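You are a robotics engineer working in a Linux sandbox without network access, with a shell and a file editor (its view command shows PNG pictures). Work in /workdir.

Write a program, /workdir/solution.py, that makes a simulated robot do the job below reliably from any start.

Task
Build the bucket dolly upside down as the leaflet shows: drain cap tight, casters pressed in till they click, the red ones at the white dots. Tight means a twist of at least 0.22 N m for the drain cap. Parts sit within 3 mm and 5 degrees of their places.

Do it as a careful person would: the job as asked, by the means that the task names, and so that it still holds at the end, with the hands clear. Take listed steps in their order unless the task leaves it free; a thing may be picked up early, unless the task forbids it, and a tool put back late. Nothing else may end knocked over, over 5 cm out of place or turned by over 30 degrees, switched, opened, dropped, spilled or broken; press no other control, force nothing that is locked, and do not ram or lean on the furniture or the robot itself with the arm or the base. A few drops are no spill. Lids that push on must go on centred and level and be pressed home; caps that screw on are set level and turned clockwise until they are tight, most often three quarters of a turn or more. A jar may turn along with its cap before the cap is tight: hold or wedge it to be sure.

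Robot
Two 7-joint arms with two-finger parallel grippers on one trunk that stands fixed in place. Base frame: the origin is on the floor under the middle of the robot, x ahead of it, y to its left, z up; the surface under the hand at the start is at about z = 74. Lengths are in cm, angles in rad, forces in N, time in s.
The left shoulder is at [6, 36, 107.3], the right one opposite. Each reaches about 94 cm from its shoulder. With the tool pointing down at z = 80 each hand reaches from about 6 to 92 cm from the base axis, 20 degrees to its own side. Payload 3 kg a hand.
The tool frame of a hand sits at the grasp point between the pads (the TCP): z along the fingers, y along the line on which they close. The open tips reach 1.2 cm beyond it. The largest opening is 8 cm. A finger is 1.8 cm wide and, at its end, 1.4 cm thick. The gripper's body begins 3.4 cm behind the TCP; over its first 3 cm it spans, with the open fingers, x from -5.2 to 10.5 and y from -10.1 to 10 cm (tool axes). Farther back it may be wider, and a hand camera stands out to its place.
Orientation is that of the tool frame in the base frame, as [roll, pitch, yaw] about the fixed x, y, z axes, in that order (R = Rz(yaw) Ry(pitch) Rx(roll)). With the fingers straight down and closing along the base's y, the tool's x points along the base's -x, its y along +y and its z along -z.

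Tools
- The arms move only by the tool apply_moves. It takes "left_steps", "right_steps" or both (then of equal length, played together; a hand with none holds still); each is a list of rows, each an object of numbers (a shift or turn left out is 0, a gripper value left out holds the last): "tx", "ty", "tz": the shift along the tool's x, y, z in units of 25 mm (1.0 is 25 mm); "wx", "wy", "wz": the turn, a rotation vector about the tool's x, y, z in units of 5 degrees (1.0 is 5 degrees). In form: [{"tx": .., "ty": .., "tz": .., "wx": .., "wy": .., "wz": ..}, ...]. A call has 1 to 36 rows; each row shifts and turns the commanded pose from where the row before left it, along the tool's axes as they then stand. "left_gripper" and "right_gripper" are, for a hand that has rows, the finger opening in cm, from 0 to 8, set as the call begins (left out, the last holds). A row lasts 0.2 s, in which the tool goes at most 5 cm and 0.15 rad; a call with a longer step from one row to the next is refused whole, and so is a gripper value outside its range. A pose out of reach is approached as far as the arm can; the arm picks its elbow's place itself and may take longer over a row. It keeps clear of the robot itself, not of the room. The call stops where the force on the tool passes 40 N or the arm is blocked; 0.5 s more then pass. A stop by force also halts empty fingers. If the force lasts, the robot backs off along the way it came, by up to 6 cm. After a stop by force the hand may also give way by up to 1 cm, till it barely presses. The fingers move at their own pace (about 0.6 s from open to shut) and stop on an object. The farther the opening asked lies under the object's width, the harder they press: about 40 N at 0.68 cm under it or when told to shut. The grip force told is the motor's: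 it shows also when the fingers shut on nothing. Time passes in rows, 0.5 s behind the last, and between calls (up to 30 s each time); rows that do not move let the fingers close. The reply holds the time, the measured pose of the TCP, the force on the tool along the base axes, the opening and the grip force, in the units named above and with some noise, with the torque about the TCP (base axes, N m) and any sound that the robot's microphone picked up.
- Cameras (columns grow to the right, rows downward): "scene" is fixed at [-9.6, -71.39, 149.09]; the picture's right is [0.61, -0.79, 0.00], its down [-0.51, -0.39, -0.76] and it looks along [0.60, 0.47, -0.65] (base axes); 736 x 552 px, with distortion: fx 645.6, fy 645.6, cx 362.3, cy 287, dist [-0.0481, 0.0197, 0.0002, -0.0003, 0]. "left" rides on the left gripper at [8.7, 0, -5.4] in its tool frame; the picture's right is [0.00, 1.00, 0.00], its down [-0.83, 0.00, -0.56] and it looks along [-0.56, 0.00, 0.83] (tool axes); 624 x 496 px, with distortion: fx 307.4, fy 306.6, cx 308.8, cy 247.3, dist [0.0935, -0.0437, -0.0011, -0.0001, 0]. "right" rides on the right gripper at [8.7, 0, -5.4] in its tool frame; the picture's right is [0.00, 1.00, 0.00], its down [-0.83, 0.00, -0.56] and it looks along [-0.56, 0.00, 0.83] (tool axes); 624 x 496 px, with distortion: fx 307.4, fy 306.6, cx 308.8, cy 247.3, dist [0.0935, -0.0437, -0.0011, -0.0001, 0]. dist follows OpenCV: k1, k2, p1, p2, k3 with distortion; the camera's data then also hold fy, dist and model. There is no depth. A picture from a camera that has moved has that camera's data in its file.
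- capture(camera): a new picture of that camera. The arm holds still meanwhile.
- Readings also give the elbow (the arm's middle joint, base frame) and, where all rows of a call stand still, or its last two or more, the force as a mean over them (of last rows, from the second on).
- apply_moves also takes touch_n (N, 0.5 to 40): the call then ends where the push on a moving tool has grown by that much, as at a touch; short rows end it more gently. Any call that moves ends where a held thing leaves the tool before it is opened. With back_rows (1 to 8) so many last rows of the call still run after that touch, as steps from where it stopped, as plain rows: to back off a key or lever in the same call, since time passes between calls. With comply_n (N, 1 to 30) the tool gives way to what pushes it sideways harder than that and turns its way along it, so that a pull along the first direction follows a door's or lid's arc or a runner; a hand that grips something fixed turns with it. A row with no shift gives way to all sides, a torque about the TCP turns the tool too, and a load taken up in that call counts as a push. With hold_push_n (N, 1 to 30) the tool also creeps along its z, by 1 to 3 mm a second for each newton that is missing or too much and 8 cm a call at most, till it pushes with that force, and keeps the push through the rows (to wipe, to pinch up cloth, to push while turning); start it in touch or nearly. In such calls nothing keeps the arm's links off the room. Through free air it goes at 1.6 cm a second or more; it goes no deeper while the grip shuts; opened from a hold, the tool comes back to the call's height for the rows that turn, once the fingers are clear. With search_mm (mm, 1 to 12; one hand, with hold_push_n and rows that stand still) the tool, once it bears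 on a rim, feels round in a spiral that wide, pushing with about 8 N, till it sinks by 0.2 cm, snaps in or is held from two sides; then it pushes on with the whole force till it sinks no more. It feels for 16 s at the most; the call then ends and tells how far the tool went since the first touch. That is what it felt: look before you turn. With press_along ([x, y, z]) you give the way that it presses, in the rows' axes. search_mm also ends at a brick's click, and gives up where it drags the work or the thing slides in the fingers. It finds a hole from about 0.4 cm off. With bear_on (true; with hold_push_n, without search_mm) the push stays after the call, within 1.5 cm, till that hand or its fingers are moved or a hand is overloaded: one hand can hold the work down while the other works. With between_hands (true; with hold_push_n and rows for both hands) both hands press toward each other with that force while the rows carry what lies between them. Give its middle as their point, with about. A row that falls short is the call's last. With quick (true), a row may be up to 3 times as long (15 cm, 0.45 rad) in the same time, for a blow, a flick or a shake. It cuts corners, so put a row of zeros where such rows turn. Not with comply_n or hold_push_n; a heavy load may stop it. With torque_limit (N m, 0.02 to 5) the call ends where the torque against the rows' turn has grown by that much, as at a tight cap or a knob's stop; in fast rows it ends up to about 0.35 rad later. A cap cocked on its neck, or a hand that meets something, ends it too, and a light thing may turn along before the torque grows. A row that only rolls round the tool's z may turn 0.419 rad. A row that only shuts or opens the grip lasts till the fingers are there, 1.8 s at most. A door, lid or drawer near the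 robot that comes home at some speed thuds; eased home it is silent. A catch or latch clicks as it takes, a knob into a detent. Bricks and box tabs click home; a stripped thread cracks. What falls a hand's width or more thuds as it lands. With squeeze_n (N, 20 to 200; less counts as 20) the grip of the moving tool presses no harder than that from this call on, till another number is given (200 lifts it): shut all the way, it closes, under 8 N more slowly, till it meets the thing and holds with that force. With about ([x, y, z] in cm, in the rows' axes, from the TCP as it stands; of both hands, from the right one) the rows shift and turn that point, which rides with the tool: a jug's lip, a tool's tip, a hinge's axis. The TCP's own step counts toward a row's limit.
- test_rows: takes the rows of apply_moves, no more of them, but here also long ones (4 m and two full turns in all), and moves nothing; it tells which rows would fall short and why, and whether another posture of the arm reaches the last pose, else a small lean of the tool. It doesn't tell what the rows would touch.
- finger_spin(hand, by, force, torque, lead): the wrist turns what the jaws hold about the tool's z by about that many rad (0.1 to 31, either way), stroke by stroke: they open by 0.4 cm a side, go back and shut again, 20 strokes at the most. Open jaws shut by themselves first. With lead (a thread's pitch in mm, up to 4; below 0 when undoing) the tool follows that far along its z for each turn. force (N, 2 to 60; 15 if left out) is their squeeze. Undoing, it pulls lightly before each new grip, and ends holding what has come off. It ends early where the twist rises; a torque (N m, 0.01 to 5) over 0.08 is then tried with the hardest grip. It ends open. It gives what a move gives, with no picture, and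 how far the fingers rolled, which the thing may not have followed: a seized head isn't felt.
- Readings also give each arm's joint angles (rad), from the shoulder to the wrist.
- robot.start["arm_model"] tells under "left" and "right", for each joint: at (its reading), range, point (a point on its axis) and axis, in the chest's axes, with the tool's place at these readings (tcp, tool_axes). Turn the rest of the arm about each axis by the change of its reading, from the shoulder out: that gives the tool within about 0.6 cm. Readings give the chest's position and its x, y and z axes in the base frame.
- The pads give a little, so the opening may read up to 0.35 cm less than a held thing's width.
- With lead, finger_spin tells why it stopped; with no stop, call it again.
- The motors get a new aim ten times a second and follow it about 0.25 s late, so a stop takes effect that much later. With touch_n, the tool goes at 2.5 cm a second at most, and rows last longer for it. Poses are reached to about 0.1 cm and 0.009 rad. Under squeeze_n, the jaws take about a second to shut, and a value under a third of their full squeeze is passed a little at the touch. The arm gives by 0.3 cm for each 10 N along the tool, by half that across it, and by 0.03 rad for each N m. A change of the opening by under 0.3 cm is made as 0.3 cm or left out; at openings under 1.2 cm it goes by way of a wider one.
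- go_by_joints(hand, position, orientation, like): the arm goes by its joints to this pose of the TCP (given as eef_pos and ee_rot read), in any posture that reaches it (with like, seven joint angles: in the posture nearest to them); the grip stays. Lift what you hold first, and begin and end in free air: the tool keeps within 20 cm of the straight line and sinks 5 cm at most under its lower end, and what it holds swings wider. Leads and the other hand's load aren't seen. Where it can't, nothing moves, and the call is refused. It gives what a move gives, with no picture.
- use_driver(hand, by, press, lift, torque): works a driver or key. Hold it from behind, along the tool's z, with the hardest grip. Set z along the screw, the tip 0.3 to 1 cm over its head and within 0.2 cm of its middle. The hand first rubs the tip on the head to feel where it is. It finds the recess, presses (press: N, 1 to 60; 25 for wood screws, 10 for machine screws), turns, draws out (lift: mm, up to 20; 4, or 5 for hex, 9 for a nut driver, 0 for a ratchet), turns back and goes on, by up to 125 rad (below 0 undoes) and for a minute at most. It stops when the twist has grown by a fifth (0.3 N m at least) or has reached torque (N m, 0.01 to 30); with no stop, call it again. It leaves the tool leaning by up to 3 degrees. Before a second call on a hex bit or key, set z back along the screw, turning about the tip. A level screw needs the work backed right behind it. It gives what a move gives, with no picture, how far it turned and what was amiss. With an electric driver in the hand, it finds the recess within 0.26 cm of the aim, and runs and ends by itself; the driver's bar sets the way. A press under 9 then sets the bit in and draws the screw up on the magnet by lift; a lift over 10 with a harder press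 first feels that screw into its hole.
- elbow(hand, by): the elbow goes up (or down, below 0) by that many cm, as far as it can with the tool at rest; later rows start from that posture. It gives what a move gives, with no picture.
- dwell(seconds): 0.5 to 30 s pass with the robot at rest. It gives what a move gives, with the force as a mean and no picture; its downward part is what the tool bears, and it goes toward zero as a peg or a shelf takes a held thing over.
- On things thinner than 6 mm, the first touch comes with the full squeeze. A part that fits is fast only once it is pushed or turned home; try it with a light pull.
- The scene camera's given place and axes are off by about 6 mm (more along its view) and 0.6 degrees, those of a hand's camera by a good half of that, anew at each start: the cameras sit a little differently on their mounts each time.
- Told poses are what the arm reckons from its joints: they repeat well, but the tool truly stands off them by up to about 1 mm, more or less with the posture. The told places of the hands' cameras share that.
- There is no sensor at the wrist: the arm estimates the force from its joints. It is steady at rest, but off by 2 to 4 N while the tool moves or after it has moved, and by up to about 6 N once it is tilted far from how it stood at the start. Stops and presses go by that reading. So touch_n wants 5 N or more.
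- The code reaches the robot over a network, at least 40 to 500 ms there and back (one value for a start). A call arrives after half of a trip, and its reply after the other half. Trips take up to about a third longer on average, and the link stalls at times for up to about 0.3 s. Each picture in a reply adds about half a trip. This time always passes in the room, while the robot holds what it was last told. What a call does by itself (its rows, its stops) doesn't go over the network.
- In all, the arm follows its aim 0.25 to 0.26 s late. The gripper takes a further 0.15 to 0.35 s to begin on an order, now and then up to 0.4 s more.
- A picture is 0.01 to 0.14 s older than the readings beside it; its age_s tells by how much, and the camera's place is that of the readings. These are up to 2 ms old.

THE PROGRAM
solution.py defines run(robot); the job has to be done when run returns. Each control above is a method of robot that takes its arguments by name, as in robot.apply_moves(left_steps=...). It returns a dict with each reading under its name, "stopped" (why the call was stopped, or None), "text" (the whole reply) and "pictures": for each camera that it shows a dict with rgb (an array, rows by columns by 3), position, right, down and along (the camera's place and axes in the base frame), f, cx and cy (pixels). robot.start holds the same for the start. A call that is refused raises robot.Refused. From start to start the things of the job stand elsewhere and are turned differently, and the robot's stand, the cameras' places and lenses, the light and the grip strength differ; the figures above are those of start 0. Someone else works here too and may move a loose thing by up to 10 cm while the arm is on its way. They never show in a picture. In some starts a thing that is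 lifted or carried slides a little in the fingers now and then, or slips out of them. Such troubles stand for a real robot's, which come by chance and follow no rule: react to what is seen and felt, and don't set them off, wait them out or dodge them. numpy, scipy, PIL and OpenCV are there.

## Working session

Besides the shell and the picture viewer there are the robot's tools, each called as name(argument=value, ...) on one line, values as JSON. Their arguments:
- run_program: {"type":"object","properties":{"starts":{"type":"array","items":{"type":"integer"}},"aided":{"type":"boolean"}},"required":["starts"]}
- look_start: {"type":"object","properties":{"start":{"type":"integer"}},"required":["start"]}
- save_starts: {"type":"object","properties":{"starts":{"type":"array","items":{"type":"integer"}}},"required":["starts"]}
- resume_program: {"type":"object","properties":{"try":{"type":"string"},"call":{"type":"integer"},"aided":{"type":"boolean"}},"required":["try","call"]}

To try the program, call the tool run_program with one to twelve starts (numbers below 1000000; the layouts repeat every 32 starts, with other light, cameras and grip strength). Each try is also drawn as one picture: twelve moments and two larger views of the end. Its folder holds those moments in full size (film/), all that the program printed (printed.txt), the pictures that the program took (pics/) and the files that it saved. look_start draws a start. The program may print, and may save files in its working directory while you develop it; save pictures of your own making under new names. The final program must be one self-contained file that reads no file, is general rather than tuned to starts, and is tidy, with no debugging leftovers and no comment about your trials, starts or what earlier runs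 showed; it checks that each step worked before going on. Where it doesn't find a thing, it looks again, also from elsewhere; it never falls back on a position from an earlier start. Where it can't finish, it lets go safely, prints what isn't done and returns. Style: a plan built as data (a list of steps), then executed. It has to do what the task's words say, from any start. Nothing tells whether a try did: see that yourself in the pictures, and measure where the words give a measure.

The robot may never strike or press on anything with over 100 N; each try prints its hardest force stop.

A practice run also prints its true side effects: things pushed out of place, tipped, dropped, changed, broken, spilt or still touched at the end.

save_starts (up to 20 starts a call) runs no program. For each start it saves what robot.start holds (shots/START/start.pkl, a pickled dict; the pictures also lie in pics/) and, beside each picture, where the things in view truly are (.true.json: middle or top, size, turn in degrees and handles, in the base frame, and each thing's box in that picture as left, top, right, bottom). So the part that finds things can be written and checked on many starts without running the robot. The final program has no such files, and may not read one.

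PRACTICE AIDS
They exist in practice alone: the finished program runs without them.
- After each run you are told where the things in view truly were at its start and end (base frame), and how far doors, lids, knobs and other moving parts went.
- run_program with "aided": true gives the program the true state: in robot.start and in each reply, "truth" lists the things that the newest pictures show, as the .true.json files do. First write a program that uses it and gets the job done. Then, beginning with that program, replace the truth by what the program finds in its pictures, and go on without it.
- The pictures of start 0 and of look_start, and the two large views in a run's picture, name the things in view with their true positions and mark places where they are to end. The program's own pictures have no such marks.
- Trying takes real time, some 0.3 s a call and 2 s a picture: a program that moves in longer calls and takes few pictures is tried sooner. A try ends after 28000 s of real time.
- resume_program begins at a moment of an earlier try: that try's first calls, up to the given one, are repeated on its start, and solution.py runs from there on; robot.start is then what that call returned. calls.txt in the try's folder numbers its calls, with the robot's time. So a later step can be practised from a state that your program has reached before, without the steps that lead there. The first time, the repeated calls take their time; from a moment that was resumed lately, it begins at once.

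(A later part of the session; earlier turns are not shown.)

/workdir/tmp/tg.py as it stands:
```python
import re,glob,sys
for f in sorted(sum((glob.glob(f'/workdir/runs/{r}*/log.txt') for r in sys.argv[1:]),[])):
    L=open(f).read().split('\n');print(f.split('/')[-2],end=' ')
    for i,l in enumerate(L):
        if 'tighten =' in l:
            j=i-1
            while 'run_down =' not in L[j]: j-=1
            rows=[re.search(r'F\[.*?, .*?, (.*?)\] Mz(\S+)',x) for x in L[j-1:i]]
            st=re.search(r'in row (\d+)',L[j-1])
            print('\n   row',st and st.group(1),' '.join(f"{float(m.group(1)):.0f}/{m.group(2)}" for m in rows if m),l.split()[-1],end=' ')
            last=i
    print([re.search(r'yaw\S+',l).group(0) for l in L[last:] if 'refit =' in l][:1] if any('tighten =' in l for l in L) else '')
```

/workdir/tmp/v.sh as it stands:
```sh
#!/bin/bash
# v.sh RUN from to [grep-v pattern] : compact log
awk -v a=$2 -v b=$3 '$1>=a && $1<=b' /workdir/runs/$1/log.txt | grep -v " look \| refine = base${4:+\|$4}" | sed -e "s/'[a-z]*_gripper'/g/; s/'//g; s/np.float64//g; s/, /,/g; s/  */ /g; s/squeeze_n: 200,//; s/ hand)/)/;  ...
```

run_program(starts=[54,57,58,59,60,61], aided=true)

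```text
start 54: the program ran to its end; ended at 1395 s after 612 calls; force stops 0; side effects: none; picture: runs/039_start54/film.png
truly, at the start (base frame, cm): rubber bumper middle [48.8, -24.0, 74.8], turned -20.0 degrees; caster sleeve middle [40.7, -22.2, 75.5], turned -177.0 degrees; rubber bumper middle [80.5, -29.1, 74.8], turned 23.0 degrees; caster sleeve middle [46.8, -17.9, 75.5], turned 110.0 degrees; rubber bumper middle [55.9, -38.4, 74.8], turned 8.0 degrees; caster sleeve middle [79.7, -13.3, 75.5], turned 177.0 degrees; rubber bumper middle [42.3, -41.6, 74.8], turned 88.0 degrees; caster sleeve middle [34.9, -3.6, 75.5], turned 7.0 degrees; rubber bumper middle [78.5, -5.8, 74.8], turned -5.0 degrees; caster sleeve middle [38.1, -32.2, 75.5], turned 134.0 degrees; drain strainer middle [71.6, -30.3, 75.2], turned -41.0 degrees; drain gasket middle [60.0, -22.9, 74.4], turned -81.0 degrees; plain caster middle [35.7, 46.1, 75.5], turned 142.0 degrees; plain caster middle [58.7, 54.8, 75.5], turned 37.0 degrees; braked caster middle [50.0, 31.1, 78.3], turned 83.0 degrees; braked caster middle [70.0, 39.3, 75.5], turned 129.0 degrees
truly, at the end (base frame, cm): rubber bumper middle [67.4, 9.6, 78.2], turned 19.0 degrees; caster sleeve middle [67.3, 9.6, 79.5], turned -143.0 degrees; rubber bumper middle [57.2, 22.9, 78.2], turned 46.0 degrees; caster sleeve middle [57.2, 22.9, 79.5], turned 142.0 degrees; rubber bumper middle [41.8, 0.7, 78.2], turned 61.0 degrees; caster sleeve middle [41.4, 17.3, 79.5], turned -136.0 degrees; rubber bumper middle [57.7, -4.1, 78.2], turned -137.0 degrees; caster sleeve middle [57.8, -4.1, 79.5], turned 67.0 degrees; rubber bumper middle [41.4, 17.3, 78.2], turned -15.0 degrees; caster sleeve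 middle [41.8, 0.7, 79.5], turned 160.0 degrees; drain gasket middle [53.1, 9.3, 77.8], turned 31.0 degrees; plain caster middle [57.8, -5.4, 83.1], turned -88.0 degrees; plain caster middle [57.2, 21.6, 83.1], turned -88.0 degrees; braked caster middle [41.5, 15.8, 83.1], turned -89.0 degrees; braked caster middle [41.9, -0.9, 83.1], turned -88.0 degrees; plain caster middle [67.3, 8.3, 83.1], turned -88.0 degrees
Mishap: a grey caster slipped out of the fingers.
The dolly is built.

start 57: the program ran to its end; ended at 1284 s after 604 calls; force stops 0; side effects: none; picture: runs/039_start57/film.png
truly, at the start (base frame, cm): rubber bumper middle [51.3, -44.0, 74.8], turned -36.0 degrees; caster sleeve middle [66.2, -31.2, 75.5], turned 67.0 degrees; rubber bumper middle [53.8, -60.2, 74.8], turned -86.0 degrees; caster sleeve middle [69.8, -40.9, 75.5], turned -110.0 degrees; rubber bumper middle [63.1, -47.7, 74.8], turned -96.0 degrees; caster sleeve middle [71.6, -45.6, 75.5], turned -11.0 degrees; rubber bumper middle [80.3, -46.4, 74.8], turned -20.0 degrees; caster sleeve middle [63.1, -62.2, 75.5], turned 29.0 degrees; rubber bumper middle [78.4, -60.7, 74.8], turned -1.0 degrees; caster sleeve middle [84.4, -12.8, 75.5], turned 30.0 degrees; drain strainer middle [69.8, -55.9, 75.2], turned 137.0 degrees; drain gasket middle [71.0, -51.0, 74.4], turned -90.0 degrees; plain caster middle [50.7, 37.1, 75.5], turned 11.0 degrees; plain caster middle [67.7, 31.3, 75.5], turned -105.0 degrees; braked caster middle [61.4, 6.8, 75.5], turned 94.0 degrees; braked caster middle [77.0, 16.3, 78.3], turned -158.0 degrees
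truly, at the end (base frame, cm): rubber bumper middle [67.9, -24.6, 78.2], turned -38.0 degrees; rubber bumper middle [52.0, -19.2, 78.2], turned -26.0 degrees; rubber bumper middle [77.8, -11.3, 78.2], turned -142.0 degrees; caster sleeve middle [52.0, -19.3, 79.5], turned 7.0 degrees; rubber bumper middle [68.2, 2.4, 78.2], turned 14.0 degrees; caster sleeve middle [77.9, -11.3, 79.5], turned 82.0 degrees; rubber bumper middle [52.3, -2.5, 78.2], turned 34.0 degrees; caster sleeve middle [67.9, -24.7, 79.5], turned 82.0 degrees; drain gasket middle [63.7, -11.0, 77.8], turned -66.0 degrees; plain caster middle [68.2, 1.1, 83.1], turned -90.0 degrees; plain caster middle [67.8, -25.9, 83.1], turned -91.0 degrees; braked caster middle [52.0, -20.8, 83.1], turned -91.0 degrees; braked caster middle [52.2, -4.1, 83.1], turned -91.0 degrees; plain caster middle [77.8, -12.5, 83.1], turned -91.0 degrees; drain cap middle [63.6, -11.1, 80.1], turned -96.0 degrees
The dolly is built.

start 58: the program ran to its end; ended at 1587 s after 644 calls; force stops 0; side effects: none; picture: runs/039_start58/film.png
truly, at the start (base frame, cm): rubber bumper middle [64.6, -27.1, 74.8], turned 178.0 degrees; caster sleeve middle [51.9, -48.0, 75.5], turned -46.0 degrees; rubber bumper middle [55.2, -32.8, 74.8], turned -83.0 degrees; caster sleeve middle [88.1, -18.4, 75.5], turned 24.0 degrees; rubber bumper middle [81.6, -39.0, 74.8], turned -36.0 degrees; caster sleeve middle [91.2, -23.6, 75.5], turned -98.0 degrees; rubber bumper middle [66.3, -34.8, 74.8], turned -91.0 degrees; caster sleeve middle [88.7, -9.6, 75.5], turned -99.0 degrees; rubber bumper middle [80.8, -26.6, 74.8], turned 125.0 degrees; caster sleeve middle [62.9, -46.6, 75.5], turned 179.0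 degrees; drain strainer middle [73.6, -28.8, 75.2], turned 12.0 degrees; drain gasket middle [68.9, -43.3, 74.4], turned 134.0 degrees; plain caster middle [56.0, 51.0, 75.5], turned -139.0 degrees; plain caster middle [68.2, 50.6, 75.5], turned 34.0 degrees; braked caster middle [64.0, 29.9, 78.8], turned -90.0 degrees; braked caster middle [88.1, 20.1, 75.5], turned -180.0 degrees
truly, at the end (base frame, cm): rubber bumper middle [73.0, 18.4, 78.2], turned 106.0 degrees; caster sleeve middle [83.1, 5.1, 79.5], turned -110.0 degrees; rubber bumper middle [83.0, 5.0, 78.2], turned -61.0 degrees; caster sleeve middle [57.2, 13.0, 79.5], turned -3.0 degrees; rubber bumper middle [73.5, -8.6, 78.2], turned -18.0 degrees; rubber bumper middle [57.2, 13.1, 78.2], turned -22.0 degrees; caster sleeve middle [73.5, -8.6, 79.5], turned -119.0 degrees; rubber bumper middle [57.5, -3.8, 78.2], turned 155.0 degrees; caster sleeve middle [73.0, 18.4, 79.5], turned 155.0 degrees; plain caster middle [73.5, -9.8, 83.1], turned -89.0 degrees; plain caster middle [73.0, 17.2, 83.1], turned -89.0 degrees; braked caster middle [57.3, 11.5, 83.1], turned -89.0 degrees; braked caster middle [57.5, -5.2, 83.1], turned -89.0 degrees; plain caster middle [83.1, 3.8, 83.1], turned -90.0 degrees; drain cap middle [68.8, 4.9, 79.9], turned 40.0 degrees
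Mishap: a bumper slipped out of the fingers.
The dolly is built.

start 59: the program ran to its end; ended at 1472 s after 680 calls; force stops 0; side effects: none; picture: runs/039_start59/film.png
truly, at the start (base frame, cm): rubber bumper middle [37.4, -30.4, 74.8], turned 165.0 degrees; caster sleeve middle [52.2, -49.8, 75.5], turned 126.0 degrees; rubber bumper middle [37.9, -41.9, 74.8], turned 43.0 degrees; caster sleeve middle [75.1, -24.4, 75.5], turned 100.0 degrees; rubber bumper middle [61.5, -48.9, 74.8], turned -118.0 degrees; caster sleeve middle [49.1, -29.3, 75.5], turned 97.0 degrees; rubber bumper middle [51.8, -41.5, 74.8], turned 156.0 degrees; caster sleeve middle [35.3, -12.2, 75.5], turned -25.0 degrees; rubber bumper middle [57.0, -33.1, 74.8], turned 99.0 degrees; caster sleeve middle [76.2, 5.8, 75.5], turned -17.0 degrees; drain strainer middle [59.0, -41.4, 75.2], turned -36.0 degrees; drain gasket middle [71.0, -37.0, 74.4], turned 55.0 degrees; plain caster middle [46.8, 44.8, 75.5], turned -111.0 degrees; plain caster middle [54.0, 34.2, 78.8], turned -90.0 degrees; braked caster middle [49.0, 24.9, 78.8], turned -90.0 degrees; braked caster middle [78.6, 37.7, 75.5], turned 74.0 degrees
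truly, at the end (base frame, cm): rubber bumper middle [66.9, -0.5, 78.2], turned -131.0 degrees; rubber bumper middle [57.9, -14.6, 78.2], turned -26.0 degrees; rubber bumper middle [56.3, 12.4, 78.2], turned 23.0 degrees; caster sleeve middle [57.9, -14.6, 79.5], turned 112.0 degrees; caster sleeve middle [56.3, 12.4, 79.5], turned -26.0 degrees; plain caster middle [57.9, -15.8, 83.1], turned -86.0 degrees; plain caster middle [66.9, -1.8, 83.1], turned -87.0 degrees; braked caster middle [40.8, 4.8, 83.1], turned -86.0 degrees; plain caster middle [56.3, 11.1, 83.1], turned -87.0 degrees; drain cap middle [52.7, -1.4, 80.1], turned -50.0 degrees
Mishap: a sleeve slipped out of the fingers.
Mishap: a red caster slipped out of the fingers.
The dolly is built.

start 60: the program ran to its end; ended at 1460 s after 633 calls; force stops 1, the hardest at 40 N; side effects: none; picture: runs/039_start60/film.png
truly, at the start (base frame, cm): rubber bumper middle [54.1, -33.7, 74.8], turned 143.0 degrees; caster sleeve middle [52.3, -15.2, 75.5], turned -15.0 degrees; rubber bumper middle [61.8, -47.6, 74.8], turned -51.0 degrees; caster sleeve middle [51.5, -19.5, 75.8], turned -90.0 degrees; rubber bumper middle [74.1, -39.8, 74.8], turned -122.0 degrees; caster sleeve middle [92.5, -20.7, 75.5], turned 137.0 degrees; rubber bumper middle [62.5, -30.1, 74.8], turned -95.0 degrees; caster sleeve middle [40.2, 9.8, 75.5], turned -57.0 degrees; rubber bumper middle [44.0, -36.2, 74.8], turned -12.0 degrees; caster sleeve middle [78.4, -21.0, 75.5], turned -129.0 degrees; drain strainer middle [65.5, -39.1, 75.2], turned -121.0 degrees; drain gasket middle [83.4, -12.1, 74.4], turned 175.0 degrees; plain caster middle [43.9, 42.4, 75.5], turned -49.0 degrees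; plain caster middle [59.8, 50.1, 75.5], turned 96.0 degrees; braked caster middle [54.0, 29.9, 78.8], turned -90.0 degrees; braked caster middle [78.2, 44.6, 75.5], turned -74.0 degrees
truly, at the end (base frame, cm): rubber bumper middle [47.3, -4.5, 78.2], turned 167.0 degrees; caster sleeve middle [72.5, 5.1, 79.5], turned 43.0 degrees; rubber bumper middle [62.1, 18.1, 78.2], turned -85.0 degrees; caster sleeve middle [62.0, 18.2, 79.5], turned -56.0 degrees; rubber bumper middle [72.6, 5.1, 78.2], turned -102.0 degrees; caster sleeve middle [63.4, -8.8, 79.5], turned -123.0 degrees; rubber bumper middle [46.4, 12.2, 78.2], turned -128.0 degrees; caster sleeve middle [47.3, -4.5, 79.5], turned -62.0 degrees; rubber bumper middle [63.3, -8.8, 78.2], turned 41.0 degrees; caster sleeve middle [46.4, 12.2, 79.5], turned -106.0 degrees; drain gasket middle [58.3, 4.5, 77.8], turned -170.0 degrees; plain caster middle [63.4, -10.1, 83.1], turned -88.0 degrees; plain caster middle [72.6, 3.9, 83.1], turned -87.0 degrees; braked caster middle [46.5, 10.7, 83.1], turned -87.0 degrees; braked caster middle [47.3, -6.0, 83.1], turned -87.0 degrees; plain caster middle [62.1, 16.9, 83.1], turned -87.0 degrees
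Mishap: a grey caster slipped out of the fingers.
The dolly is built.

start 61: the program ran to its end; ended at 1349 s after 558 calls; force stops 0; side effects: none; picture: runs/039_start61/film.png
truly, at the start (base frame, cm): rubber bumper middle [49.4, -56.7, 74.8], turned -135.0 degrees; caster sleeve middle [41.5, -29.2, 75.5], turned 29.0 degrees; rubber bumper middle [68.6, -54.1, 74.8], turned 163.0 degrees; caster sleeve middle [41.3, -51.5, 75.5], turned 144.0 degrees; rubber bumper middle [71.2, -44.4, 74.8], turned 4.0 degrees; caster sleeve middle [55.7, -47.1, 75.5], turned -59.0 degrees; rubber bumper middle [79.4, -33.6, 74.8], turned -51.0 degrees; caster sleeve middle [49.4, -48.7, 75.5], turned -66.0 degrees; rubber bumper middle [62.9, -45.1, 74.8], turned -90.0 degrees; caster sleeve middle [81.8, -8.6, 75.5], turned 147.0 degrees; drain strainer middle [65.0, -38.1, 75.2], turned -119.0 degrees; drain gasket middle [53.1, -40.0, 74.4], turned -118.0 degrees; plain caster middle [43.7, 32.5, 75.5], turned -22.0 degrees; plain caster middle [59.0, 29.2, 78.8], turned -90.0 degrees; braked caster middle [49.3, 13.5, 76.3], turned 70.0 degrees; braked caster middle [70.4, 26.9, 78.8], turned -177.0 degrees
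truly, at the end (base frame, cm): rubber bumper middle [46.2, -13.6, 78.2], turned -94.0 degrees; caster sleeve middle [72.3, -6.7, 79.5], turned 51.0 degrees; rubber bumper middle [72.3, -6.6, 78.2], turned -164.0 degrees; caster sleeve middle [61.7, -19.6, 79.5], turned -177.0 degrees; rubber bumper middle [63.3, 7.4, 78.2], turned 55.0 degrees; rubber bumper middle [61.7, -19.5, 78.2], turned 27.0 degrees; drain gasket middle [58.2, -5.9, 77.8], turned -81.0 degrees; plain caster middle [61.6, -20.8, 83.1], turned -93.0 degrees; plain caster middle [72.2, -7.9, 83.1], turned -94.0 degrees; plain caster middle [63.2, 6.1, 83.1], turned -93.0 degrees; drain cap middle [58.1, -5.8, 80.1], turned -71.0 degrees
The dolly is built.
```

```bash
cd /workdir && grep FINAL runs/039_*/log.txt | cut -c1-700; OMP_NUM_THREADS=1 python3 tmp/tg.py 039
```

```text
runs/039_start54/log.txt: 612  FINAL bum78.2 sle79.5 bum78.2 sle79.5 bum78.2 bum78.2 sle79.5 bum78.2 sle79.5 str79.2 gas77.8 cas83.1/-88 cas83.1/-88 cas83.1/-89 cas83.1/-88 cas83.1/-88 baseyaw 1.6
runs/039_start57/log.txt: 604  FINAL bum78.2 sle79.5 bum78.2 sle79.5 bum78.2 sle79.5 bum78.2 sle79.5 bum78.2 sle79.5 str79.2 gas77.8 cas83.1/-90 cas83.1/-91 cas83.1/-91 cas83.1/-91 baseyaw -0.8
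runs/039_start58/log.txt: 644  FINAL bum78.2 sle79.5 bum78.2 sle79.5 bum78.2 sle79.5 bum78.2 sle79.5 bum78.2 sle79.5 str79.1 gas74.4 cas83.1/-89 cas83.1/-89 cas83.1/-89 cas83.1/-89 baseyaw 0.7
runs/039_start59/log.txt: 680  FINAL bum78.2 sle79.5 bum78.2 sle79.5 bum78.2 sle79.5 bum78.2 sle79.5 bum78.2 sle79.5 str79.2 gas77.8 cas83.1/-86 cas83.1/-87 cas83.1/-86 cas83.1/-86 baseyaw 3.1
runs/039_start60/log.txt: 633  FINAL bum78.2 sle79.5 bum78.2 sle79.5 bum78.2 sle79.5 bum78.2 sle79.5 bum78.2 sle79.5 str79.2 gas77.8 cas83.1/-88 cas83.1/-87 cas83.1/-87 cas83.1/-87 baseyaw 2.5
runs/039_start61/log.txt: 558  FINAL bum78.2 sle79.5 bum78.2 sle79.5 bum78.2 sle79.5 bum78.2 sle79.5 bum78.2 sle79.5 str79.2 gas77.8 cas83.1/-93 cas83.1/-94 cas83.1/-93 cas83.1/-94 baseyaw -3.3
039_start54 
   row 34 2/-0.04 17/0.07 23/0.08 26/0.25 24/0.14 23/0.21 23/0.12 24/0.12 23/-0.03 24/-0.1 24/-0.01 False 
   row 23 4/0.12 18/0.06 23/-0.03 27/0.61 25/0.28 False 
   row 2 2/-0.02 17/-0.05 21/0.09 22/0.51 26/0.63 25/-0.05 True ['yaw2.0']
039_start57 
   row 22 1/0.0 22/0.06 20/0.34 18/0.61 18/0.0 True ['yaw-1.3']
039_start58 
   row 17 2/-0.04 18/0.11 22/0.05 22/0.59 20/0.13 True ['yaw1.5']
039_start59 
   row 22 2/0.27 17/-0.02 27/0.17 26/0.76 25/-0.15 True ['yaw3.5']
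039_start60 
   row 23 -1/-0.06 19/0.07 25/0.13 24/0.63 20/-0.3 True ['yaw2.4']
039_start61 
   row 22 2/0.05 24/0.23 18/0.49 20/0.64 22/0.77 23/0.21 True ['yaw-3.5']
```

```bash
cd /workdir; wc -l src/*; cat build.sh
```

```text
   224 src/a_geometry.py
   112 src/b_models.py
   258 src/c_vision.py
   346 src/d_search.py
   153 src/e_robot.py
   360 src/f_planning.py
   319 src/g_cell.py
   573 src/h_skills.py
  2345 total
#!/bin/bash
# ./build.sh            final program
# ./build.sh dev [statefile|-] [stop task]   with trace
cd /workdir
cat src/*.py > solution.py
if [ "$1" = dev ]; then
python3 - "$2" "$3" >> solution.py <<'P'
import sys
f=sys.argv[1]
print('RESUME =',repr(open(f,'rb').read()) if f not in('','-') else None); print('STOP =',repr(sys.argv[2]))
P
cat tmp/trace.py >> solution.py
fi
python3 -m pyflakes solution.py 2>/dev/null | head; python3 -m py_compile solution.py
```

```bash
cd /workdir && grep -n "carry_out: \|MISHAP\|sighted: \|FINAL\|VALUE" runs/039_start58/log.txt | cut -c1-200 | head -30; cat tmp/w.sh
```

```text
136:  75  carry_out: ===== strainer into the drain  real 282s cpu 79s
137:  75   sighted: strainer at [ 73.6 -28.7  75.2] right cost 0.5 w2.61/3.91 lean 0,0 -> base [68.   4.1 77.9]
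170:  94  carry_out: ===== gasket over the drain  real 312s cpu 80s
171:  94   sighted: gasket at [ 68.9 -43.2  74.4] right cost 1.7 w0.75/2.05 lean 0,0 -> base [68.   4.1 77.4]
208: 115  carry_out: ===== drain cap screwed tight  real 344s cpu 81s
209: 115   sighted: drain cap at [ 92.4 -34.1  75.8] right cost 10.2 w4.18/5.48 lean 22,22 -> table [ 75.  -32.9  74. ]
232: 128  carry_out: ===== drain cap screwed tight  real 367s cpu 82s
233: 128   sighted: drain cap at [ 75.2 -32.7  75.8] right cost 0.5 w4.18/5.48 lean 0,0 -> base [68.   4.1 78.2]
239: 130  carry_out: ===== drain cap screwed tight  real 369s cpu 82s
240: 130   sighted: drain cap at [ 75.2 -32.8  75.8] right cost 0.5 w4.18/5.48 lean 0,0 -> base [68.   4.1 78.2]
246: 132  carry_out: ===== drain cap screwed tight  real 371s cpu 83s
247: 132   sighted: drain cap at [ 75.2 -32.8  75.8] right cost 0.5 w4.18/5.48 lean 0,0 -> base [68.   4.1 78.2]
253: 134  carry_out: ===== drain cap screwed tight  real 373s cpu 83s
254: 134   sighted: drain cap at [ 75.2 -32.8  75.8] right cost 0.5 w4.18/5.48 lean 0,0 -> base [68.   4.1 78.2]
345: 197  carry_out: ===== bumper over socket 1  real 571s cpu 85s
346: 197   sighted: bumper at [ 55.2 -32.7  74.8] left cost 3.7 w1.21/2.51 lean 17,17 -> base [82.7  5.1 77.5]
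389: 224  carry_out: ===== bumper over socket 2  real 620s cpu 86s
390: 224   sighted: bumper at [ 64.7 -27.   74.8] right cost 3.9 w1.22/2.52 lean 25,25 -> base [72.5 18.3 77.4]
403: 231    MISHAP a bumper slipped out of the fingers
405: 232  carry_out: ===== bumper over socket 2  real 630s cpu 87s
423: 244   sighted: bumper at [ 64.6 -27.1  74.8] right cost 3.9 w1.22/2.52 lean 25,25 -> base [72.5 18.3 77.4]
456: 261  carry_out: ===== bumper over socket 3  real 676s cpu 92s
457: 261   sighted: bumper at [ 66.3 -34.7  74.8] right cost 1.5 w1.15/2.45 lean 0,0 -> base [56.8 12.8 77.4]
493: 279  carry_out: ===== bumper over socket 4  real 705s cpu 93s
494: 279   sighted: bumper at [ 80.8 -26.5  74.8] right cost 1.5 w1.15/2.45 lean 0,0 -> base [57.3 -3.9 77.5]
530: 297  carry_out: ===== bumper over socket 5  real 733s cpu 95s
531: 297   sighted: bumper at [ 81.7 -39.   74.8] right cost 1.5 w1.15/2.45 lean 0,0 -> base [73.4 -8.6 77.5]
584: 324  carry_out: ===== sleeve into socket 1  real 770s cpu 97s
585: 324   sighted: sleeve at [ 51.9 -47.9  75.5] right cost 4.6 w2.49/3.79 lean 33,33 -> base [82.8  5.3 77.9]
625: 350  carry_out: ===== sleeve into socket 2  real 827s cpu 98s
#!/bin/bash
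# very compact log
W=220 /workdir/tmp/v.sh $1 $2 $3 "refine =${4:+\|$4}" | sed -E 's/ q\[[^]]*\]//; s/stopped in row/row/; s/\{touch_n: ([0-9]+)\}/t\1/; s/ t[0-9]+\.[0-9]+ / /; s/ \((left|right)\): TOUCH/T/; s/ Mz[-0-9.]+//' | cut -c1-${C:-140}
```

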